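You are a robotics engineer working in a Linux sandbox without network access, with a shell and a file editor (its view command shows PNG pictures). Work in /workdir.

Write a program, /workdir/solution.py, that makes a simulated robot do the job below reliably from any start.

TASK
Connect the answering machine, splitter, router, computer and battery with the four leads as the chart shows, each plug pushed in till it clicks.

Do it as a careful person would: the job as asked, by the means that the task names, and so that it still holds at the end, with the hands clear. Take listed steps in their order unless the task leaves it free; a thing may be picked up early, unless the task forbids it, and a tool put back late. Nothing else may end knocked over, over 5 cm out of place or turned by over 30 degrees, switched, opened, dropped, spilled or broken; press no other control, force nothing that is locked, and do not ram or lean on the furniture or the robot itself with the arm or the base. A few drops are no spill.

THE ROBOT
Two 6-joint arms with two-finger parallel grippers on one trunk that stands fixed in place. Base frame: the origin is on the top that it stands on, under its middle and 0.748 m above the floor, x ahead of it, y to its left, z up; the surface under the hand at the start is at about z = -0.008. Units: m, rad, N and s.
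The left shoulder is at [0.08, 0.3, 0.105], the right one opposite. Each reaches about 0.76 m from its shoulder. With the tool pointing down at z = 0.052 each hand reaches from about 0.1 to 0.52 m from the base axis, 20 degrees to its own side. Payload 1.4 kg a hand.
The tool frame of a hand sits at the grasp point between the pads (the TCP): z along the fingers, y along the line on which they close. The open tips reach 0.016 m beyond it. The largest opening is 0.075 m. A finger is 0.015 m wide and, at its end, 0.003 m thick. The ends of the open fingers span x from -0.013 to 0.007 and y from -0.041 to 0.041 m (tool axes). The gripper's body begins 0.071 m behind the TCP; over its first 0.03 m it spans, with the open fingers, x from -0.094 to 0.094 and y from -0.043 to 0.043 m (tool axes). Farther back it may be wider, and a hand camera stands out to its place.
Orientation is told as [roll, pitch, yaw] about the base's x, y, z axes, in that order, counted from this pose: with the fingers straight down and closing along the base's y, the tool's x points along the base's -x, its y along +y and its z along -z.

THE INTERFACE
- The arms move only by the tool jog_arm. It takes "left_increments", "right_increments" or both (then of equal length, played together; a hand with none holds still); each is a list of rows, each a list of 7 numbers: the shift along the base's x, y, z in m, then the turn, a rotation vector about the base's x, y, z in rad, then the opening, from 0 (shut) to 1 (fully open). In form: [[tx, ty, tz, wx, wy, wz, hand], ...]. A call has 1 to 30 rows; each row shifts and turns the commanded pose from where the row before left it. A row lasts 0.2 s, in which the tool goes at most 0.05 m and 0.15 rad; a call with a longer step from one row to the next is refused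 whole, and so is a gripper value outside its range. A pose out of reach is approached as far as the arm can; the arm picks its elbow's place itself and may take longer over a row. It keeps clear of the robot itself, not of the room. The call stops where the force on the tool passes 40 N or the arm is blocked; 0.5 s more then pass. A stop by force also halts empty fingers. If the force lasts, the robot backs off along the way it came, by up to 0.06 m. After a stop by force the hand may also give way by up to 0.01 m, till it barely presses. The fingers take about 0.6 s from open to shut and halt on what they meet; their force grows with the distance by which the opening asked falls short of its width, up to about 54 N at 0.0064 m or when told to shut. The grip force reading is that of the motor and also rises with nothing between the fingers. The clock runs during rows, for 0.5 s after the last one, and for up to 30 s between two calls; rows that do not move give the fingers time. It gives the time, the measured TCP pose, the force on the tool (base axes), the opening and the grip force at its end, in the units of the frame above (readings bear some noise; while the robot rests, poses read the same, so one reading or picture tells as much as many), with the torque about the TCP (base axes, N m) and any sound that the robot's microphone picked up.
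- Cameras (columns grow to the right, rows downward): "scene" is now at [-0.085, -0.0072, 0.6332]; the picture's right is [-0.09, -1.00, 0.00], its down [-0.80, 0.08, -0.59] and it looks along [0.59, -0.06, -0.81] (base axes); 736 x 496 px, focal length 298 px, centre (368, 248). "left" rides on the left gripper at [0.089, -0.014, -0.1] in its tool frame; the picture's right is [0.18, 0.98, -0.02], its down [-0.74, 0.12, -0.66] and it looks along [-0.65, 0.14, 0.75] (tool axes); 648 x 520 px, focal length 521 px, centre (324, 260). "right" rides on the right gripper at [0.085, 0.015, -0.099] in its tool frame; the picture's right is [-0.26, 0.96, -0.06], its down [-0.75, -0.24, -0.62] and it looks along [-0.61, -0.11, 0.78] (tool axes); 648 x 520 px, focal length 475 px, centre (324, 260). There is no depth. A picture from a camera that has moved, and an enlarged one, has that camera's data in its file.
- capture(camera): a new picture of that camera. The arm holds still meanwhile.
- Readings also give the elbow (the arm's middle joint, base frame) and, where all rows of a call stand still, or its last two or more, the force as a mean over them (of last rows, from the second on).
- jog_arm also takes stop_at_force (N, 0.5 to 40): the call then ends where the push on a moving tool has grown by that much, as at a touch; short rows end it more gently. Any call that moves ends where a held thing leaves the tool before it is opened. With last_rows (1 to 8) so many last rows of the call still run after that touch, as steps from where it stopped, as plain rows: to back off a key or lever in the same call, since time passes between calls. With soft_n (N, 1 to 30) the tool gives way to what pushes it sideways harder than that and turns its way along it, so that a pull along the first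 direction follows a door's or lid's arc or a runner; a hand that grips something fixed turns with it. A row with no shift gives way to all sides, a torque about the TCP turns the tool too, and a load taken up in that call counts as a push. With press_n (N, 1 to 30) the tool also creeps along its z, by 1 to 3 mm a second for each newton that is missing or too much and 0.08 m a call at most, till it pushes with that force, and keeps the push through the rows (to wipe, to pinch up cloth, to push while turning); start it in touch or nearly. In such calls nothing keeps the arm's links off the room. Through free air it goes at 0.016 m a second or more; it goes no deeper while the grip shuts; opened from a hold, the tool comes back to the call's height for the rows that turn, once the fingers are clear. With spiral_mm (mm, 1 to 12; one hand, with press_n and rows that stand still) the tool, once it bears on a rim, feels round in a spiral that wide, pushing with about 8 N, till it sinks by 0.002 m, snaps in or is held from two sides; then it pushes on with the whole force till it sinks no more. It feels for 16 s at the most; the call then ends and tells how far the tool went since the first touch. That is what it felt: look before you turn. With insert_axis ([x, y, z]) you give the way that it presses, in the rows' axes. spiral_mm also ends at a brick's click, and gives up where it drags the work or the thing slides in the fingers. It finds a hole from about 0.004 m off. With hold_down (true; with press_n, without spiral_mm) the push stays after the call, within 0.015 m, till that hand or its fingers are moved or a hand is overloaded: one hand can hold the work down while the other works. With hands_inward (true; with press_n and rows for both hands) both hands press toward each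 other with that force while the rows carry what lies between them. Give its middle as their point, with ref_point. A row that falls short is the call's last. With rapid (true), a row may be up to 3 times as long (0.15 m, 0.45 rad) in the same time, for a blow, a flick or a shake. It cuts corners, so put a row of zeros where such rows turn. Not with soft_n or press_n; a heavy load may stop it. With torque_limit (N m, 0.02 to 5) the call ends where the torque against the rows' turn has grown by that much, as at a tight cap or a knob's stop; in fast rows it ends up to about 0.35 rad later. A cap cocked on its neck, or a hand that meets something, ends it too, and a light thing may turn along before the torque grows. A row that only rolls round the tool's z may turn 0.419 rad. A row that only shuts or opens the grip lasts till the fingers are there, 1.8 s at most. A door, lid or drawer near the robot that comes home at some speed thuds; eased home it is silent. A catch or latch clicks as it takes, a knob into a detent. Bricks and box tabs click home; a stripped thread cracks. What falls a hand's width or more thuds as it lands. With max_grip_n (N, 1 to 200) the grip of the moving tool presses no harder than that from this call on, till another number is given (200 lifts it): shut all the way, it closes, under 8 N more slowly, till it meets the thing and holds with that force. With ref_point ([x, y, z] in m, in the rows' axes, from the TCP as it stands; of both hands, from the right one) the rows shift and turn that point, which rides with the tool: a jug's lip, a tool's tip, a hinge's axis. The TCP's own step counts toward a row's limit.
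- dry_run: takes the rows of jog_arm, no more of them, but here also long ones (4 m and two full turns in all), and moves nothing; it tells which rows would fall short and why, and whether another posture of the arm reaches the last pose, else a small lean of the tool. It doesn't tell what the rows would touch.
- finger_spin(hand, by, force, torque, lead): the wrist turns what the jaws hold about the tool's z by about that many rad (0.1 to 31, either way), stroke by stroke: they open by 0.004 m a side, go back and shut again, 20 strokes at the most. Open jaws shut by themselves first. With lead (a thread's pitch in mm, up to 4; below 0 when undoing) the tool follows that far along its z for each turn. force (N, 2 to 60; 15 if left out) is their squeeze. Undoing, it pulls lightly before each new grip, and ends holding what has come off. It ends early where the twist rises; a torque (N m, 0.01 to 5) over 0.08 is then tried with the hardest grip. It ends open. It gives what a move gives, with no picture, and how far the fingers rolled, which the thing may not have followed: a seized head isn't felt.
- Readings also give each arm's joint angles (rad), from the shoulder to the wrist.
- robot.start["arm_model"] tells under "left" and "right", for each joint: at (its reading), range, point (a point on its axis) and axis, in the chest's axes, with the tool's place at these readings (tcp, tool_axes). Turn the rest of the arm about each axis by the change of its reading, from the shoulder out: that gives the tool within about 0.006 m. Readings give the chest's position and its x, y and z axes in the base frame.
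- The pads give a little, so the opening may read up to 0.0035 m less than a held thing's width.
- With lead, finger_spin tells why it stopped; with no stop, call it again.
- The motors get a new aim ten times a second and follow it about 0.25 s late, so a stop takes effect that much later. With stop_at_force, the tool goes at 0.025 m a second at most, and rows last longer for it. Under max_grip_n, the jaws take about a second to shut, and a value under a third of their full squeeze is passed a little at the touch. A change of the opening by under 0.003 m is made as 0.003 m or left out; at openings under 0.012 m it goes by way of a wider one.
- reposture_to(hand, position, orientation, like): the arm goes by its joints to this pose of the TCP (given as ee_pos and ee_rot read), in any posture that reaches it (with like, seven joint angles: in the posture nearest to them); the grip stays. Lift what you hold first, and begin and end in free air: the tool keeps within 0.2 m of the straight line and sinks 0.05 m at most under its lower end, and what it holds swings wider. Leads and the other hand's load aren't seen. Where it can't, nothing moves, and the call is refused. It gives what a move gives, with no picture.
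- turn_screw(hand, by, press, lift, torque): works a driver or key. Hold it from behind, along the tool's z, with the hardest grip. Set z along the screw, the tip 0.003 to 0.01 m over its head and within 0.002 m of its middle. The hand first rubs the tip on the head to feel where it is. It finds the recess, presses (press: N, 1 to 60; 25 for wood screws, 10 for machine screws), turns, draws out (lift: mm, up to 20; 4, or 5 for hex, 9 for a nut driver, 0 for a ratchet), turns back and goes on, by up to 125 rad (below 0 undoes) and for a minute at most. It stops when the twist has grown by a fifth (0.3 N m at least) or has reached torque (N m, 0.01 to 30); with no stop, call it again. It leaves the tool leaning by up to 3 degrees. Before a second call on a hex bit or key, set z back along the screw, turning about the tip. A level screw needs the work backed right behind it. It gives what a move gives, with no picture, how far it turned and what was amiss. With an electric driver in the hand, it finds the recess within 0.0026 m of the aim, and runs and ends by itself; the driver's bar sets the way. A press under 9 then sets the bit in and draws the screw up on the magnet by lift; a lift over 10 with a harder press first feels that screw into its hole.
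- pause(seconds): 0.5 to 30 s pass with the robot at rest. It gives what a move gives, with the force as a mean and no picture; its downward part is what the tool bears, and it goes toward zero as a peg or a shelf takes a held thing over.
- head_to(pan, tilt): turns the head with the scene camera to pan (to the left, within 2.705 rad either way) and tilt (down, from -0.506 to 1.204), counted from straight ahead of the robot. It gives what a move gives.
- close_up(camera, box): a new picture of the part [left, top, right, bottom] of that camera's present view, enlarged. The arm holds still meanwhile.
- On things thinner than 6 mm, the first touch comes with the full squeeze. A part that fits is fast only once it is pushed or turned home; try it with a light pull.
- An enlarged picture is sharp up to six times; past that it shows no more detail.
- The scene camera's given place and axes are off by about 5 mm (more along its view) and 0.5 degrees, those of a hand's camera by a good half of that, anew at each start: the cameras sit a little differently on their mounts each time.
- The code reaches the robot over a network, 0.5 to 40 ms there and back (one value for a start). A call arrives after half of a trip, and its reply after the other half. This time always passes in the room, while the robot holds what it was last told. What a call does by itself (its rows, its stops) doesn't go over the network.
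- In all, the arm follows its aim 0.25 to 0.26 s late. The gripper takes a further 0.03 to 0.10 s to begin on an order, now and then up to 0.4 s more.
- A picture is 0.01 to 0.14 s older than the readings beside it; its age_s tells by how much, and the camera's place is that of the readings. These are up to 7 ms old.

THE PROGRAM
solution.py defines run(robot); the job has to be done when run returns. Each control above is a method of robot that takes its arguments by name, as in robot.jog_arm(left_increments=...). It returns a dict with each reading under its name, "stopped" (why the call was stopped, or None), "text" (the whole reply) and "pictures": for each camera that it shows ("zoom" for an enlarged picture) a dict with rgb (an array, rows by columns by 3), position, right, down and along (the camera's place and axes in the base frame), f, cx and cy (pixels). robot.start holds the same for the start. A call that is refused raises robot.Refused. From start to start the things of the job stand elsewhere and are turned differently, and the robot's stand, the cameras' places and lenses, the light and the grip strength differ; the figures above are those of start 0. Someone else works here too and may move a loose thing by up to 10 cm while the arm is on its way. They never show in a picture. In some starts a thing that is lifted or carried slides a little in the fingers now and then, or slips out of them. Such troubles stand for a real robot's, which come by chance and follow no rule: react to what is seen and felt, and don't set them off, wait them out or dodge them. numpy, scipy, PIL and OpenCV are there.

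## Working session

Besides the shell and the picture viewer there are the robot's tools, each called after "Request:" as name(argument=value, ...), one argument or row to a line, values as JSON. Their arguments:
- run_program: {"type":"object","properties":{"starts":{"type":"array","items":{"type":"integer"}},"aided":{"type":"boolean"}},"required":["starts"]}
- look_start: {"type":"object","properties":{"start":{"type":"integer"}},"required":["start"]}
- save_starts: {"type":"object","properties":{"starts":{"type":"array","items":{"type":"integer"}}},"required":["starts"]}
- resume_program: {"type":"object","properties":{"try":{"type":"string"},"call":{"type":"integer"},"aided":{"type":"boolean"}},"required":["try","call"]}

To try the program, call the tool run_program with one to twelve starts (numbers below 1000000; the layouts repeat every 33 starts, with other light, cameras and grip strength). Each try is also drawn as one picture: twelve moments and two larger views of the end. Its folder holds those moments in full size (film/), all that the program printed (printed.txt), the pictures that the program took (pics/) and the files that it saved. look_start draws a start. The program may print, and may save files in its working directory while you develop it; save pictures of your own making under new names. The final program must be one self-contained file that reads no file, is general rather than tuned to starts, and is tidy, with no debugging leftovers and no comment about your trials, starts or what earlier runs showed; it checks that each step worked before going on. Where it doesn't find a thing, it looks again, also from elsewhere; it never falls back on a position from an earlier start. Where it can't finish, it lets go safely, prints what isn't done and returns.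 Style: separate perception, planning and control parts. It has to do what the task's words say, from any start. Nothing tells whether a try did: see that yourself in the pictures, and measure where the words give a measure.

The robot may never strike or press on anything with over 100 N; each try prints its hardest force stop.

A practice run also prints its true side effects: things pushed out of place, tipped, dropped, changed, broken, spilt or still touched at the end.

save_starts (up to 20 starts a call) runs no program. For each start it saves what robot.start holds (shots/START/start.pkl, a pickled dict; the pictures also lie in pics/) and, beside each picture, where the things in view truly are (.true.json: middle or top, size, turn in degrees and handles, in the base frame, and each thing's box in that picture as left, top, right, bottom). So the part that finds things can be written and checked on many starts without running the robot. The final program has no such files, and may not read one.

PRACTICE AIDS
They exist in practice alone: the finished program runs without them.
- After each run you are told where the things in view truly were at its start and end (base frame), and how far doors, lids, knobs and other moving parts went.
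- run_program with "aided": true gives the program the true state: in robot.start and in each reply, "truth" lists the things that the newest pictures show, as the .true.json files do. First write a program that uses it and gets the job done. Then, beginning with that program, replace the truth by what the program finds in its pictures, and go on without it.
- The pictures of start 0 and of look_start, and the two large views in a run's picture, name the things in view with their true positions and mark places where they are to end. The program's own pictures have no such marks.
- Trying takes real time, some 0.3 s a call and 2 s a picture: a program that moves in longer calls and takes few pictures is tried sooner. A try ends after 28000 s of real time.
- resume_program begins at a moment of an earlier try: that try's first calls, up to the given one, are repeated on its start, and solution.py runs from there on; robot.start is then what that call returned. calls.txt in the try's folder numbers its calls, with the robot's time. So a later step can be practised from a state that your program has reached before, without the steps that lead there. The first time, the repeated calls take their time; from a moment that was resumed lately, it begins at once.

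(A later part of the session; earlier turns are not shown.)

```bash
cd /workdir && ls && wc -l src/*.py && cat build.sh && cat src/1_geometry.py src/2_shapes.py
```

```text
__pycache__
anom.sh
build.sh
bundle.py
dev.py
devsol.py
devsol2.py
e1.py
ed.py
ex.py
hooks.py
kin.py
lg.sh
mont.py
pic.py
pics
runs
shots
sol.py
solution.py
src
start0
summ.py
tile.py
tmp
viz.py
  173 src/1_geometry.py
  178 src/2_shapes.py
  193 src/3_fit.py
  271 src/4_scene.py
  134 src/5_kin.py
  261 src/6_plan.py
  222 src/7_arm.py
  447 src/8_job.py
 1879 total
#!/bin/bash
cd /workdir; cat src/[0-9]*.py > sol.py
"""Connect five devices with four leads, as their wiring chart shows.

Parts: geometry, shapes of the things, perception, planning, control, and the job itself.
Poses are 4 x 4 matrices, twists are (shift, turn) 6-vectors; units are m, rad, N and s.
"""
import itertools
from collections import namedtuple
from functools import cache, cached_property

import cv2
import numpy as np
from scipy import ndimage
from scipy.spatial import ConvexHull
from scipy.spatial.transform import Rotation

# ======================================================================================
# Geometry
# ======================================================================================

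MM = 0.001
DEG = np.pi / 180


def frame(place=(0, 0, 0), turn=(0, 0, 0)):
    """The pose at a place, turned by a rotation vector or matrix."""
    pose = np.eye(4)
    turn = np.asarray(turn, float)
    pose[:3, :3] = turn if turn.ndim == 2 else cv2.Rodrigues(turn)[0]
    pose[:3, 3] = place
    return pose


def inverse(pose):
    return frame(-pose[:3, :3].T @ pose[:3, 3], pose[:3, :3].T)


def transform(pose, points):
    return np.asarray(points) @ pose[:3, :3].T + pose[:3, 3]


def raised(pose, height):
    return frame((0, 0, height)) @ pose


def heading(pose):
    return np.arctan2(pose[1, 0], pose[0, 0])


def wrap(angle):
    return (angle + np.pi) % (2 * np.pi) - np.pi


def unit(vectors):
    return vectors / np.maximum(np.linalg.norm(vectors, axis=-1, keepdims=True), 1e-12)


def difference(goal, pose):
    """The shift and the turn on the spot that take a pose to a goal."""
    turn = Rotation.from_matrix(goal[:3, :3] @ pose[:3, :3].T).as_rotvec()
    return np.r_[goal[:3, 3] - pose[:3, 3], turn]


def stepped(pose, step):
    """The pose after a shift and a turn on the spot."""
    return frame(pose[:3, 3] + step[:3], frame(turn=step[3:])[:3, :3] @ pose[:3, :3])


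def screw(twist):
    """The motion that a twist makes."""
    shift, turn = twist[:3], twist[3:]
    swing = np.cross(turn, shift)
    return frame(shift + swing / 2 + np.cross(turn, swing) / 6, turn)


def twists(pose, shifts=1.0, turns=1.0):
    """Six twists (columns): shifts along and turns about the axes of a pose, of given sizes."""
    axes = pose[:3, :3]
    basis = np.block([[axes, np.cross(pose[:3, 3], axes.T).T], [np.zeros((3, 3)), axes]])
    return basis * np.r_[np.broadcast_to(shifts, 3), np.broadcast_to(turns, 3)]


def grid(*axes):
    return np.array(list(itertools.product(*axes)), float)


class Solid:
    """A convex body."""

    def __init__(self, corners):
        self.corners = np.asarray(corners, float)
        hull = ConvexHull(self.corners)
        self.faces = hull.equations
        self.planes = np.unique(hull.equations.round(6), axis=0)
        ridges = [(face, other, *np.delete(hull.simplices[face], k))
                  for face, others in enumerate(hull.neighbors)
                  for k, other in enumerate(others) if face < other]
        self.sides, self.ends = np.hsplit(np.array(ridges), 2)
        self.sharp = np.prod(self.faces[self.sides, :3], axis=1).sum(axis=1) < 0.5

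    def lines(self, eye):
        """The outline and the sharp ridges that an eye sees, as pairs of points."""
        seen = (self.faces @ np.r_[eye, 1] > 0)[self.sides].sum(axis=1)
        return self.corners[self.ends[(seen == 1) | (seen == 2) & self.sharp]]

    def clearance(self, points):
        """How far points lie outside the body, at least."""
        return (points @ self.planes[:, :3].T + self.planes[:, 3]).max(axis=-1)

    def hides(self, eye, points, margin=-0.1 * MM):
        """Which points the body, grown by a margin, hides from an eye."""
        rate = (points - eye) @ self.planes[:, :3].T + 1e-15
        crossing = (margin - self.planes @ np.r_[eye, 1]) / rate
        enter = np.where(rate < 0, crossing, 0).max(axis=1)
        leave = np.where(rate > 0, crossing, 1).min(axis=1)
        return enter < leave


def box(xs, ys, zs, radius=0.0):
    """A box with the given extents and rounded edges."""
    corners = grid(xs, ys, zs)
    if not radius:
        return Solid(corners)
    outward = np.sign(corners - corners.mean(axis=0))[:, None]
    octant = unit(np.array([p for p in grid(*[range(4)] * 3) if p.sum() == 3]))
    return Solid((corners[:, None] + radius * outward * (octant - 1)).reshape(-1, 3))


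def circle(count=16):
    angles = np.arange(count) * 2 * np.pi / count
    return np.c_[np.cos(angles), np.sin(angles)]


BALL = unit(grid(*[(-1, 0, 1)] * 3))


def cone(xs, radii):
    """A round body along x."""
    return Solid([(x, *(radius * p)) for x, radius in zip(xs, radii) for p in circle()])


class Shape:
    """A thing to look for: convex bodies, and printed loops with the dark side on their left."""

    def __init__(self, solids, loops=()):
        self.solids = list(solids)
        marks = [np.stack([loop, np.roll(loop, -1, axis=0)], axis=1) for loop in loops]
        self.marks = np.concatenate(marks + [np.zeros((0, 2, 3))])
        normals = [unit(np.cross(mark[:, 0], mark[:, 1]).sum(axis=0)) for mark in marks]
        self.normals = np.repeat(normals, list(map(len, marks)), axis=0).reshape(-1, 3)

    def hides(self, eye, points, margin=-0.1 * MM):
        hidden = np.zeros(len(points), bool)
        for solid in self.solids:
            hidden |= solid.hides(eye, points, margin)
        return hidden

    def clearance(self, points):
        return np.min([solid.clearance(points) for solid in self.solids], axis=0)

    def edges(self, eye, spacing):
        """Points on the edges, that angle apart: places, directions, and which are printed."""
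        marks = self.marks[np.abs((unit(self.marks[:, 0] - eye) * self.normals).sum(axis=1)) > 0.25]
        lines = np.concatenate([marks] + [solid.lines(eye) for solid in self.solids])
        rays = unit(lines - eye)
        span = np.linalg.norm(rays[:, 1] - rays[:, 0], axis=1) + 1e-12
        total = np.cumsum(span)
        at = np.arange(spacing / 2, total[-1], spacing)
        line = np.searchsorted(total, at)
        along = lines[line, 1] - lines[line, 0]
        points = lines[line, 1] - along * ((total[line] - at) / span[line])[:, None]
        return points, unit(along), line < len(marks)


# ======================================================================================
# Shapes of the things
# ======================================================================================
# Panel frame: origin on the table under the middle of the devices' fronts, x into the
# sockets, z up.  Plug frame: origin where nose and body meet, x along the nose, z up.

Device = namedtuple("Device", "middle width depth top shade vents")
Socket = namedtuple("Socket", "device label y kind")
Kind = namedtuple("Kind", "length nose hole round")

BOARD = ((-0.022, 0.134), (-0.3714, 0.3714), (0.0005, 0.012))
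DEVICES = {
    "answering machine": Device(0.276, 0.140, 0.115, 0.078, 0.25, None),
    "splitter": Device(0.1355, 0.0952, 0.070, 0.078, 0.9, None),
    "router": Device(-0.0121, 0.1554, 0.115, 0.078, 1.0, (0.058, 0.00985, 0.056)),
    "computer": Device(-0.1677, 0.1102, 0.110, 0.078, 0.55, (0.0553, 0.00945, 0.0397)),
    "battery": Device(-0.2961, 0.0996, 0.120, 0.0868, 0.15, None),
}
PHONE = Kind(0.011, (0.0096, 0.0064), (0.0110, 0.0077), False)
NETWORK = Kind(0.011, (0.0117, 0.0079), (0.0131, 0.0090), False)
POWER = Kind(0.009, (0.0055, 0.0055), (0.0065, 0.0065), True)
SOCKET_FRONT, SOCKET_HEIGHT, SOCKET_RIM = -0.0007, 0.046, 0.0009
CHART = {
    "white": (Socket("answering machine", "LINE", 0.2560, PHONE),
              Socket("splitter", "PHONE", 0.1578, PHONE)),
    "grey": (Socket("splitter", "MODEM", 0.1136, PHONE),
             Socket("router", "DSL", 0.0380, PHONE)),
    "yellow": (Socket("router", "LAN", -0.0121, NETWORK),
               Socket("computer", "LAN", -0.1676, NETWORK)),
    "black": (Socket("router", "POWER", -0.0622, POWER),
              Socket("battery", "OUTPUT", -0.2760, POWER)),
}
SOCKETS = [socket for pair in CHART.values() for socket in pair]

# The labels' letters: advance and pen strokes (x, y, x, y, ...) in hundredths of an em.
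LETTERS = {
    "A": (72, (10, 6, 36, 63, 63, 6), (20, 23, 52, 23)),
    "D": (72, (14, 6, 14, 63, 35, 63, 54, 55, 61, 35, 54, 14, 35, 6, 14, 6)),
    "E": (67, (54, 63, 14, 63, 14, 6, 56, 6), (14, 35, 51, 35)),
    "H": (72, (14, 6, 14, 63), (58, 6, 58, 63), (14, 35, 58, 35)),
    "I": (28, (14, 6, 14, 63)),
    "L": (61, (14, 63, 14, 6, 51, 6)),
    "M": (83, (13, 6, 13, 63, 19, 63, 42, 6, 64, 63, 70, 63, 70, 6)),
    "N": (72, (13, 6, 13, 63, 17, 63, 55, 6, 59, 6, 59, 63)),
    "O": (78, (39, 5, 19, 13, 11, 35, 19, 56, 39, 64, 59, 56, 66, 35, 59, 13, 39, 5)),
    "P": (67, (14, 6, 14, 63, 40, 63, 52, 59, 56, 47, 52, 35, 40, 30, 14, 30)),
    "R": (72, (14, 6, 14, 63, 43, 63, 55, 59, 59, 48, 54, 36, 43, 32, 14, 32), (43, 32, 60, 6)),
    "S": (67, (53, 53, 47, 62, 33, 64, 19, 61, 13, 50, 19, 41, 47, 30, 55, 20, 49, 8, 33, 5,
               18, 8, 10, 17)),
    "T": (61, (8, 63, 53, 63), (31, 63, 31, 6)),
    "U": (72, (13, 63, 13, 25, 19, 10, 36, 5, 52, 10, 59, 25, 59, 63)),
    "W": (94, (8, 63, 25, 6, 47, 63, 69, 6, 86, 63)),
}
LABEL_RISE, LABEL_EM, LABEL_WIDTH = 0.0177, 0.0128, 0.036
SQUARE = np.array([(-1, -1), (1, -1), (1, 1), (-1, 1)], float)


def label_loops(text):
    """The outlines of a label about its middle (right, up), with the ink on their left."""
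    ink, cursor = np.zeros((100, 100 * len(text)), np.uint8), 10
    for letter in text:
        advance, *strokes = LETTERS[letter]
        cv2.polylines(ink, [np.reshape(s, (-1, 2)) + (cursor, 15) for s in strokes], False, 1)
        cursor += advance
    ink = cv2.dilate(ink, np.ones((11, 15), np.uint8))
    left, low, width, height = cv2.boundingRect(ink)
    middle = (left + (width - 1) / 2, low + (height - 1) / 2)
    scale = min(LABEL_EM / 100, LABEL_WIDTH / (width - 1))
    outlines, _ = cv2.findContours(ink, cv2.RETR_LIST, cv2.CHAIN_APPROX_NONE)
    return [(cv2.approxPolyDP(o, 1.0, True)[::-1, 0] - middle) * scale for o in outlines]


def mouth(socket):
    """The socket's mouth in the panel frame; a plug that is home has this pose."""
    return frame((SOCKET_FRONT, socket.y, SOCKET_HEIGHT))


def on_front(socket, loops):
    return [transform(mouth(socket), loop @ [(0, -1, 0), (0, 0, 1)]) for loop in loops]


def hole_loops(socket):
    """The hole and, on a dark device, its light rim."""
    form = circle() if socket.kind.round else SQUARE
    half = np.array(socket.kind.hole) / 2
    loops = [form * half]
    if DEVICES[socket.device].shade < 0.4:
        loops.append(form[::-1] * (half + SOCKET_RIM))
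    return on_front(socket, loops)


def socket_loops(socket):
    """The hole and its label."""
    way = 1 if DEVICES[socket.device].shade > 0.7 else -1
    label = [loop[::way] + (0, LABEL_RISE) for loop in label_loops(socket.label)]
    return hole_loops(socket) + on_front(socket, label)


def device_box(device, radius=0.0):
    sides = (device.middle - device.width / 2, device.middle + device.width / 2)
    return box((0, device.depth), sides, (0.0125, device.top), radius)


def panel_shape():
    solids = [box(*BOARD, 0.002)]
    loops = [loop for socket in SOCKETS for loop in socket_loops(socket)]
    for device in DEVICES.values():
        tab = (device.middle - 0.012, device.middle + 0.012)
        solids += [device_box(device, 0.0028), box((-0.0183, 0.004), tab, (0.012, 0.0147), 0.0005)]
        if device.vents:
            first, pitch, reach = device.vents
            loops += [np.c_[SQUARE * (0.002, reach) + (first + k * pitch, device.middle),
                            [device.top] * 4] for k in range(5)]
    return Shape(solids, loops)


PLUG_LENGTH, PLUG_WIDTH, PLUG_HEIGHT, BOOT_LENGTH = 0.026, 0.013, 0.012, 0.010
PLUG_MIDDLE = frame((-PLUG_LENGTH / 2, 0, 0))


def apart(plug, other):
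    """The distance between two plugs' middles."""
    return np.linalg.norm(((plug - other) @ PLUG_MIDDLE)[:3, 3])


def lying(x, y, yaw):
    return frame((x, y, PLUG_HEIGHT / 2), (0, 0, yaw))


def tilt(plug):
    """A plug's roll about its own axis, and its pitch."""
    return np.arctan2(plug[2, 1], plug[2, 2]), -np.arcsin(np.clip(plug[2, 0], -1, 1))


def tilted(plug, roll, pitch):
    """A plug with the same middle and heading, but with this roll and pitch."""
    turn = Rotation.from_euler("xyz", (roll, pitch, heading(plug))).as_matrix()
    return frame((plug @ PLUG_MIDDLE)[:3, 3], turn) @ inverse(PLUG_MIDDLE)


def level(plug):
    return tilted(plug, 0.0, 0.0)


def plug_shape(kind):
    both = np.array([-0.5, 0.5])
    body = box((-PLUG_LENGTH, 0), both * PLUG_WIDTH, both * PLUG_HEIGHT, 0.002)
    boot = cone((-PLUG_LENGTH - BOOT_LENGTH, MM - PLUG_LENGTH), (0.0028, 0.0042))
    if kind.round:
        nose = cone((0, kind.length), [kind.nose[0] / 2] * 2)
    else:
        nose = box((0, kind.length), both * kind.nose[0], both * kind.nose[1])
    return Shape([body, nose, boot])


def gripper_shape(opening):
    """The fingers and the gripper's body, in the tool frame."""
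    # Each wedge is given by its two ends: z, least and most x, inner and outer y, in mm.
    wedges = (((13.6, -6.0, 5.3, -0.2, 2.7), (-60, -79.8, 3.9, 2.5, 16.8)),
              ((-2.2, -14.6, 5.0, 3.0, 4.0), (-60, -57.8, 4.4, 6.0, 27.9)))
    solids = [Solid([(x * MM, side * (opening / 2 + y * MM), end[0] * MM)
                     for end in wedge for x in end[1:3] for y in end[3:]])
              for side in (1, -1) for wedge in wedges]
    for solid in solids:
        solid.sharp[:] = False
    return Shape(solids + [box((-0.094, 0.007), (-0.066, 0.066), (-0.11, -0.056))])


def plugs_in(sockets):
    """The bodies of plugs that are home in some sockets."""
    body = grid((-PLUG_LENGTH, 0), (-0.5, 0.5), (-0.5, 0.5)) * (1, PLUG_WIDTH, PLUG_HEIGHT)
    return Shape(Solid(transform(mouth(socket), body)) for socket in sockets)


PANEL = panel_shape()
PLUGS = {lead: plug_shape(pair[0].kind) for lead, pair in CHART.items()}
```

```bash
cd /workdir && cat src/3_fit.py
```

```text
# ======================================================================================
# Perception: fitting shapes to pictures
# ======================================================================================

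DIRECTIONS = 16
Outline = namedtuple("Outline", "pixels normals printed flow")
Fit = namedtuple("Fit", "pose offset information support count score")


def best_fit(fits):
    return max(fits, key=lambda fit: fit.score)


class View:
    """A picture with its camera (x right, y down, z along)."""

    def __init__(self, rgb, focal, centre, stated):
        self.rgb, self.focal, self.centre, self.stated = rgb, focal, centre, stated
        self.size = np.array(rgb.shape[1::-1])
        self.lens = np.c_[np.eye(3, 2) * focal, [*centre, 1]]

    @classmethod
    def of(cls, picture):
        left, _, right = np.linalg.svd(np.c_[picture["right"], picture["down"], picture["along"]])
        return cls(np.asarray(picture["rgb"], np.float32), picture["f"],
                   np.array([picture["cx"], picture["cy"]]) - 0.5,
                   frame(picture["position"], left @ right))

    def around(self, pixel, reach):
        left, top = np.clip(pixel - reach, 0, self.size - 2 * reach).astype(int)
        return View(self.rgb[top:top + 2 * reach, left:left + 2 * reach], self.focal,
                    self.centre - (left, top), self.stated)

    def project(self, points):
        return self.centre + self.focal * points[..., :2] / np.maximum(points[..., 2:], 1e-4)

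    def rays(self, pixels):
        return np.c_[(pixels - self.centre) / self.focal, np.ones(len(pixels))]

    def shows(self, pixels, border=3):
        return np.all((pixels >= border) & (pixels <= self.size - 1 - border), axis=-1)

    @staticmethod
    def sample(image, pixels):
        return cv2.remap(image, pixels.astype(np.float32), None, cv2.INTER_LINEAR,
                         borderMode=cv2.BORDER_REPLICATE)

    @cached_property
    def channels(self):
        """Brightness and two opponent colours."""
        mix = np.float32([[0.33, 0.45, 0.22], [0.45, 0.0, -0.45], [-0.22, 0.44, -0.22]])
        return cv2.GaussianBlur(self.rgb @ mix.T, (0, 0), 0.9)

    @cached_property
    def slopes(self):
        return [cv2.Scharr(self.channels, -1, *d, scale=1 / 32) for d in ((1, 0), (0, 1))]

    @cached_property
    def faintest(self):
        """The least slope that counts as an edge, well above the picture's grain."""
        return max(1.0, 3.2 * np.median(np.hypot(*self.slopes)[::4, ::4, 0]))

    @cached_property
    def edge_distances(self):
        """Distance to the next edge, by the direction it brightens in; then either way round."""
        strongest = np.hypot(*self.slopes).argmax(axis=2)[..., None]
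        dx, dy = (np.take_along_axis(slope, strongest, 2)[..., 0] for slope in self.slopes)
        edges = cv2.Canny(np.int16(dx * 64), np.int16(dy * 64), 64 * self.faintest,
                          110 * self.faintest, L2gradient=True)
        rows, columns = np.nonzero(edges)
        angles = np.arctan2(dy[rows, columns], dx[rows, columns])
        maps = []
        for k in range(DIRECTIONS):
            alike = np.abs(wrap(angles - k * 2 * np.pi / DIRECTIONS)) < 22 * DEG
            free = np.ones(edges.shape, np.uint8)
            free[rows[alike], columns[alike]] = 0
            maps.append(np.uint8(np.minimum(cv2.distanceTransform(free, cv2.DIST_L2, 3), 63) * 4))
        maps = np.array(maps)
        return np.concatenate([maps, np.minimum(maps, np.roll(maps, DIRECTIONS // 2, axis=0))])


class Matcher:
    """Finds a shape's pose in a camera's frame, near a guess.

    The columns of `spread` are twists, one standard deviation long, by which the guess may be
    off.  `covers` lists what may stand in the way, as (shape, pose, margin).
    """

    def __init__(self, view, shape, guess, spread, covers=(), spacing=3.0):
        self.view, self.shape, self.guess, self.spread = view, shape, guess, spread
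        self.covers, self.spacing = covers, spacing

    def pose(self, offset):
        return screw(self.spread @ offset) @ self.guess

    def outline(self, offset):
        """The edges in sight, and how their pixels flow as the offset changes."""
        view, pose = self.view, self.pose(offset)
        eye = inverse(pose)[:3, 3]
        local, along, printed = self.shape.edges(eye, self.spacing / view.focal)
        points = transform(pose, local)
        seen = np.flatnonzero(view.shows(view.project(points)))
        seen = seen[~self.shape.hides(eye, local[seen])]
        for shape, where, margin in self.covers:
            back = inverse(where)
            seen = seen[~shape.hides(back[:3, 3], transform(back, points[seen]), margin)]
        points, along = points[seen], along[seen] @ pose[:3, :3].T
        pixels = view.project(points)
        ahead = unit(view.project(points + 1e-5 * along) - pixels)
        motion = self.spread[:3].T + np.cross(self.spread[3:].T, points[:, None])
        flow = (view.project(points[:, None] + 1e-3 * motion) - pixels[:, None]) / 1e-3
        return Outline(pixels, ahead[:, ::-1] * (-1, 1), printed[seen], flow)

    def agreement(self, outline, steps, tolerance):
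        """For each step from the outline's offset, how well each of its points meets an edge."""
        pixels = np.tensordot(np.float32(steps), np.float32(outline.flow), (1, 1))
        pixels += np.float32(outline.pixels + 0.5)
        inside = np.clip(pixels, 0, np.float32(self.view.size - 1), out=pixels).astype(np.int16)
        angles = np.arctan2(outline.normals[:, 1], outline.normals[:, 0])
        layer = np.rint(angles * DIRECTIONS / (2 * np.pi)).astype(int) % DIRECTIONS
        layer += DIRECTIONS * ~outline.printed
        worth = np.float32(np.exp(-0.5 * (np.arange(256) / 4 / tolerance) ** 2))
        return worth[self.view.edge_distances[layer, inside[..., 1], inside[..., 0]]]

    def search(self, outline, count):
        """Promising offsets, from a swarm that gathers where the edges agree."""
        outline = Outline(*(part[::len(part) // 300 + 1] for part in outline))
        metric = np.einsum("nik,njk->ij", outline.flow, outline.flow) / len(outline.flow)
        sizes, modes = np.linalg.eigh(metric)
        sizes = np.sqrt(np.maximum(sizes, 1e-9))
        random = np.random.default_rng(0)
        tolerance = np.clip(sizes[-1] / 3, 2.0, 9.0)
        number = int(np.clip(20 * np.prod(1 + 1.5 * sizes / tolerance), 300, 6000))
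        swarm = random.normal(size=(number, len(sizes))) * 1.3
        while True:
            worth = self.agreement(outline, swarm, tolerance).mean(axis=1)
            swarm = swarm[np.argsort(0.004 * (swarm ** 2).sum(axis=1) - worth)]
            leaders = []
            while len(swarm) and len(leaders) < 10:
                leaders.append(swarm[0])
                distances = np.linalg.norm((swarm - swarm[0]) @ modes * sizes, axis=1)
                swarm = swarm[distances > 1.5 * tolerance + 1]
            if tolerance < 1.8:
                return leaders[:count]
            stir = random.normal(size=(100, len(sizes))) * np.minimum(0.6 * tolerance / sizes, 0.7)
            stir[0] = 0
            swarm = (np.array(leaders)[:, None] + stir @ modes.T).reshape(-1, len(sizes))
            tolerance *= 0.75

    def gaps(self, outline, reach):
        """How far along each normal the likeliest edge lies, and whether there is one."""
        view = self.view
        steps = np.arange(-reach - 0.5, reach + 0.6, 0.5)
        pixels = outline.pixels[:, None] + steps[:, None] * outline.normals[:, None]
        across = sum(view.sample(slope, pixels) * outline.normals[:, k, None, None]
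                     for k, slope in enumerate(view.slopes))
        slope = np.where(outline.printed[:, None], across[..., 0], np.linalg.norm(across, axis=2))
        before, middle, after = slope[:, :-2], slope[:, 1:-1], slope[:, 2:]
        peak = (middle >= before) & (middle > after) & (middle > view.faintest)
        worth = peak * np.sqrt(np.abs(middle)) * np.exp(-(steps[1:-1] / reach) ** 2)
        best = np.arange(len(slope)), worth.argmax(axis=1)
        bend = np.maximum(2 * middle[best] - before[best] - after[best], 1e-6)
        between = np.clip(0.25 * (after[best] - before[best]) / bend, -0.25, 0.25)
        return steps[1:-1][best[1]] + between, peak[best]

    def settle(self, offset):
        """Pull the outline onto the picture's edges."""
        information = np.zeros((len(offset), len(offset)))
        for reach in (5, 3, 2, 2):
            outline = self.outline(offset)
            if len(outline.pixels) < 10:
                return Fit(self.pose(offset), offset, information, 0.0, 0, -1.0)
            rate = np.einsum("nik,nk->ni", outline.flow, outline.normals)
            step = np.zeros(len(offset))
            for _ in range(3):
                moved = outline._replace(pixels=outline.pixels + step @ outline.flow)
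                gap, found = self.gaps(moved, reach)
                weight = found / (1 + (gap / (0.35 * reach)) ** 2) * self.spacing / 4
                information = rate.T @ (rate * weight[:, None])
                step += np.linalg.solve(information + np.eye(len(offset)),
                                        rate.T @ (weight * gap) - offset - step)
            offset = offset + step
        support = float(self.agreement(outline, step[None], 1.5).mean())
        return Fit(self.pose(offset), offset, information, support, len(outline.pixels),
                   support - 0.004 * offset @ offset)

    def best(self, tries=3):
        origin = np.zeros(self.spread.shape[1])
        outline = self.outline(origin)
        starts = self.search(outline, tries) if len(outline.pixels) >= 10 else [origin]
        return best_fit(map(self.settle, starts))
```

```bash
cd /workdir && cat src/4_scene.py
```

```text
# ======================================================================================
# Perception: the panel and the leads, from the head
# ======================================================================================


def panel_swatches():
    """Points on and around the panel with their expected brightness and warmth."""
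    swatches = []
    for device in DEVICES.values():
        warmth = 0.4 if device is DEVICES["splitter"] else 0.0
        for y in device.middle + device.width * np.linspace(-0.42, 0.42, 5):
            places = [(0, y, 0.03)] + [(k * device.depth, y, device.top) for k in (0.05, 0.35, 0.9)]
            swatches += [(*place, device.shade, warmth) for place in places]
    for y in np.linspace(*BOARD[1], 26)[1:-1]:
        swatches += [(-0.013, y, BOARD[2][1], np.nan, 1.0), (-0.04, y, 0.0, np.nan, -1.0)]
    return np.hsplit(np.array(swatches), (3, 4))


def correlation(rows, pattern):
    rows, pattern = rows - rows.mean(axis=1, keepdims=True), pattern - pattern.mean()
    return rows @ unit(pattern) / np.sqrt((rows ** 2).sum(axis=1) + 9 * len(pattern))


def guess_panel(view):
    """The panel's rough pose in the base frame, from its pattern of light and dark boxes."""
    points, shade, warmth = panel_swatches()
    boxes = ~np.isnan(shade[:, 0])
    to_camera = inverse(view.stated)
    ys = np.arange(-0.6, 0.6, 0.012)
    sideways = np.outer(ys, to_camera[:3, 1])
    found = []
    for x, yaw in grid(np.arange(0.25, 0.65, 0.008), np.arange(-60, 61, 2) * DEG):
        turned = transform(to_camera @ frame((x, 0, 0), (0, 0, yaw)), points)
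        seen = view.sample(view.channels, view.project(turned + sideways[:, None]))
        worth = (correlation(seen[:, boxes, 0], shade[boxes, 0])
                 + correlation(seen[..., 1], warmth[:, 0]))
        found.append((worth.max(), frame((x, ys[worth.argmax()], 0), (0, 0, yaw))))
    return max(found, key=lambda pair: pair[0])[1]


def find_head(view, guess):
    """The head camera's pose in the panel frame, near a guess; or None."""
    panel = inverse(guess)
    fit = Matcher(view, PANEL, panel, twists(panel, 0.008, (0.01, 0.01, 0.02))).best()
    return inverse(fit.pose) if fit.support > 0.45 else None


# The neutral leads: their range of brightness, and that brightness plus the contrast of a plug's
# body to its nose.
BRIGHTNESS = {"white": (-0.45, np.inf), "grey": (-1.03, -0.32), "black": (-np.inf, -1.03)}
LIGHTNESS = {"white": 0.05, "grey": -1.08, "black": -2.2}
NEUTRAL_HUE = np.array([-0.07, -0.01])
YELLOW_WARMTH = 0.6
Plug = namedtuple("Plug", "lead pose quality survey")


def tones_of(rgb):
    """Logarithmic brightness, warmth and greenness."""
    return np.log(rgb + 8) @ np.float32([[1 / 3, 1 / 3, 1 / 3], [1, 0, -1], [-0.5, 1, -0.5]]).T


def top_faces(kind):
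    """Points on top of a plug's body and of its nose."""
    return (grid(np.linspace(-0.024, -0.002, 9), (-0.004, 0, 0.004), [PLUG_HEIGHT / 2]),
            grid(np.linspace(0.004, kind.length - MM, 4), np.linspace(-0.3, 0.3, 3) * kind.nose[0],
                 [kind.nose[1] / 2]))


def off_colour(lead, body, nose, light):
    """By how much another lead suits the tones of a plug's body and nose better than this one."""
    if lead == "yellow" or body[1] > YELLOW_WARMTH:
        return float((lead == "yellow") != (body[1] > YELLOW_WARMTH))
    misses = {name: abs(2 * body[0] - nose[0] - light - value) for name, value in LIGHTNESS.items()}
    return misses[lead] - min(misses.values())


def has_colour(plug, view, pose):
    """Whether the plug at a pose in a hand's picture has the colour of the one that is wanted."""
    def tone(points):
        pixels = view.project(transform(pose, points))
        return np.median(tones_of(view.sample(view.rgb, pixels[None])[0]), axis=0)

    body, nose = map(tone, top_faces(CHART[plug.lead][0].kind))
    table = tone(grid(np.linspace(-0.04, 0, 9), (-0.03, -0.02, 0.02, 0.03), [-PLUG_HEIGHT / 2]))
    return off_colour(plug.lead, body, nose, table[0] - plug.survey.table_tone[0]) < 0.45


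class Survey:
    """The table, redrawn from the head's pictures as if it looked straight down."""

    def __init__(self, views, head, extent, pixel, covers=()):
        """`covers` holds the corners of convex bodies that stand in the way."""
        (near, far), (right, left) = extent
        self.eye, self.pixel = head[:3, 3], pixel
        size = int((left - right) / pixel), int((far - near) / pixel)
        self.view = View(np.zeros((*size[::-1], 3), np.float32), self.eye[2] / pixel,
                         np.array([left - self.eye[1], far - self.eye[0]]) / pixel,
                         frame(self.eye, -np.eye(3)[[1, 0, 2]]))
        self.to_camera = inverse(self.view.stated)
        unbend = head[:3, :3].T @ self.view.stated[:3, :3] @ np.linalg.inv(self.view.lens)
        for view in views:
            cv2.warpPerspective(view.rgb, view.lens @ unbend, size, self.view.rgb,
                                cv2.INTER_LINEAR | cv2.WARP_INVERSE_MAP, cv2.BORDER_TRANSPARENT)
        in_sight = np.uint8(self.view.rgb.any(axis=2))
        for corners in covers:
            self.paint(in_sight, corners, 0)
        self.in_sight = in_sight > 0

    def pixels(self, points):
        return self.view.project(transform(self.to_camera, points))

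    def places(self, pixels, height):
        """The points at a height that show at some pixels."""
        return transform(self.view.stated, self.view.rays(pixels) * (self.eye[2] - height))

    def at(self, image, points):
        pixels = np.clip(np.rint(self.pixels(points)), 0, self.view.size - 1).astype(int)
        return image[pixels[..., 1], pixels[..., 0]]

    def paint(self, image, corners, value):
        outline = np.int32(np.clip(self.pixels(corners), -2e4, 2e4).round())
        cv2.fillConvexPoly(image, cv2.convexHull(outline), value)

    def showing(self, corners):
        image = np.zeros(self.in_sight.shape, np.uint8)
        self.paint(image, corners, 1)
        return image > 0

    def wider_than(self, mask, width):
        disc = cv2.getStructuringElement(cv2.MORPH_ELLIPSE, [int(width / self.pixel) | 1] * 2)
        return cv2.morphologyEx(np.uint8(mask), cv2.MORPH_OPEN, disc) > 0

    @cached_property
    def tones(self):
        """The picture's tones against those of the router's white top."""
        tones = tones_of(cv2.GaussianBlur(self.view.rgb, (0, 0), 1.0))
        router = DEVICES["router"]
        top = grid((0.008, 0.045), router.middle + np.linspace(-0.06, 0.06, 30), [router.top])
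        white = self.at(tones, top)
        return tones - np.median(white[white[:, 0] >= np.percentile(white[:, 0], 60)], axis=0)

    @cached_property
    def table_tone(self):
        front = grid(np.linspace(-0.2, -0.04, 12), np.linspace(-0.35, 0.35, 40), [0])
        return np.median(self.at(self.tones, front[self.at(self.in_sight, front)]), axis=0)

    @cached_property
    def bare(self):
        """Where the table itself shows."""
        hue = self.table_tone[1:] - NEUTRAL_HUE
        return self.in_sight & ((self.tones[..., 1:] - NEUTRAL_HUE) @ hue > 0.45 * hue @ hue)

    def table(self):
        """The space over the table's top."""
        alike = np.linalg.norm(self.tones[..., 1:] - self.table_tone[1:], axis=2) < 0.13
        parts, _ = ndimage.label(self.wider_than(alike & self.in_sight, 0.02))
        front = grid(np.linspace(-0.3, 0.1, 20), np.linspace(-0.5, 0.5, 50), [0])
        top = np.isin(parts, self.at(parts, front)) & (parts > 0)
        rim = self.places(cv2.convexHull(cv2.findNonZero(np.uint8(top)))[:, 0], 0.0)
        return Solid(np.r_[rim - (0, 0, 1), rim + (0, 0, 1)])

    @cached_property
    def light(self):
        """How much brighter than usual the table is around each place."""
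        window, bare = [int(0.09 / self.pixel)] * 2, np.float32(self.bare)
        return (cv2.blur(bare * (self.tones[..., 0] - self.table_tone[0]), window)
                / (cv2.blur(bare, window) + 0.1))

    @cached_property
    def colours(self):
        """Where each lead's colour shows."""
        brightness, warmth = self.tones[..., 0] - self.light, self.tones[..., 1]
        neutral = self.in_sight & ~self.bare & (warmth < 0.25)
        colours = {lead: neutral & (low < brightness) & (brightness < high)
                   for lead, (low, high) in BRIGHTNESS.items()}
        board = self.showing(box(*BOARD).corners - (0.002, 0, 0))
        ledge = self.at(warmth, grid([-0.015], np.linspace(*BOARD[1], 100), [BOARD[2][1]]))
        return colours | {"yellow": self.in_sight & (warmth > np.where(
            board, np.median(ledge) + 0.2, YELLOW_WARMTH))}

    @cached_property
    def clutter(self):
        """Where something other than the table shows."""
        return self.wider_than(~self.bare, 0.003)

    @cached_property
    def board_edge(self):
        """Where a plug's nose takes on the colour of the board that it lies against."""
        return self.showing(grid(BOARD[0][0] + np.array([-0.003, 0.002]), *BOARD[1:]))

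    def likeness(self, lead, pose, shifts):
        """How much the colours look like a plug at a pose, for each of some shifts."""
        kind, shape, colours = CHART[lead][0].kind, PLUGS[lead], self.colours
        eye = transform(inverse(pose), self.eye)
        near = grid(np.arange(-0.034, 0.024, 0.003), np.arange(-0.018, 0.019, 0.003), [0])
        rim = near[shape.hides(eye, near, 4.5 * MM) & ~shape.hides(eye, near, 1.5 * MM)]
        top, nose = top_faces(kind)
        boot = grid(np.linspace(-0.040, -0.029, 6), [0], [0.002])

        def share(image, points):
            return self.at(image, transform(pose, points) + shifts[:, None]).mean(axis=1)

        tip = (share(colours["white"], nose) + (kind is not PHONE) * share(colours["grey"], nose)
               + 0.8 * (pose[0, 0] > 0.3) * share(self.board_edge, nose))
        in_board = transform(pose, (kind.length, 0, 0))[0] + shifts[:, 0] > BOARD[0][0] + 0.004
        return (0.35 * share(colours[lead], top) + 0.15 * share(colours[lead], boot)
                + (0.2 - 0.06 * in_board) * np.minimum(tip, 1)
                + 0.3 * (1 - 1.5 * share(colours[lead], rim)))

    def guesses(self, lead):
        """Poses at which the lead's colour has a plug's form, with their likeness."""
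        free = np.uint8(self.colours[lead] & ~self.wider_than(self.colours[lead], 0.035))
        for device in DEVICES.values():
            self.paint(free, device_box(device).corners, 0)
        blobs, _ = ndimage.label(cv2.GaussianBlur(np.float32(free), (0, 0), 0.003 / self.pixel)
                                 > 0.78)
        for label, window in enumerate(ndimage.find_objects(blobs), 1):
            pixels = 2 * np.argwhere(blobs[window][::2, ::2] == label) + [w.start for w in window]
            if not 4 < len(pixels) < 1500:
                continue
            middles = self.places(pixels[:, ::-1], PLUG_HEIGHT)
            poses = [frame(middles[0], (0, 0, yaw)) @ frame((PLUG_LENGTH / 2, 0, -PLUG_HEIGHT / 2))
                     for yaw in np.arange(0, 360, 12) * DEG]
            worth = np.array([self.likeness(lead, pose, middles - middles[0]) for pose in poses])
            while worth.max() > 0.6:
                turn, place = np.unravel_index(worth.argmax(), worth.shape)
                yield frame(middles[place] - middles[0]) @ poses[turn], worth.max()
                worth[:, np.linalg.norm(middles - middles[place], axis=1) < 0.014] = 0

    def refine(self, lead, pose, shifts, turns):
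        guess = self.to_camera @ pose
        view = self.view.around(self.pixels(pose[:3, 3]), int(0.055 / self.pixel))
        fit = Matcher(view, PLUGS[lead], guess, twists(guess @ PLUG_MIDDLE, shifts, turns),
                      [(PANEL, self.to_camera, 0)], spacing=1.5).best()
        return self.view.stated @ fit.pose, fit.support

    def loose_plugs(self, lead):
        for guess, likeness in sorted(self.guesses(lead), key=lambda pair: -pair[1])[:5]:
            pose, support = self.refine(lead, guess, (1.5 * MM, 1.5 * MM, 0.3 * MM),
                                        (0.1, 0.03, 0.1))
            body, nose = (np.median(self.at(self.tones, transform(pose, face)), axis=0)
                          for face in top_faces(CHART[lead][0].kind))
            doubt = off_colour(lead, body, nose, self.at(self.light, pose[:3, 3]))
            yield Plug(lead, pose, likeness + support / 2 - min(doubt / 2, 0.2), self)

    def would_show(self, plug):
        """Whether the place of a plug is in sight."""
        outline = grid(np.linspace(-0.04, 0.015, 6), (-0.01, 0.01), [0])
        return self.at(self.in_sight, transform(plug, outline)).all()

    def plug_in(self, lead, socket):
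        """The plug that sticks in a socket, or None if the hole shows."""
        view, home = self.view.around(self.pixels(mouth(socket)[:3, 3]), 60), mouth(socket)
        hole = Matcher(view, Shape([], hole_loops(socket)), self.to_camera,
                       twists(self.to_camera @ home, 0.3 * MM, 0.001), spacing=1.0)
        if hole.settle(np.zeros(6)).support > 0.63:
            return None
        pose, support = self.refine(lead, home @ frame((-2 * MM, 0, 0)),
                                    (3 * MM, 0.3 * MM, 0.2 * MM), (0.01, 0.02, 0.02))
        return Plug(lead, pose if support > 0.5 else home, 1.5, self)


def distinct(plugs):
    """The likeliest plugs, no two of them in one place."""
    kept = []
    for plug in sorted(plugs, key=lambda plug: -plug.quality):
        if plug.quality > 1.05 and all(apart(plug.pose, other.pose) > 0.013 for other in kept):
            kept.append(plug)
    return kept
```

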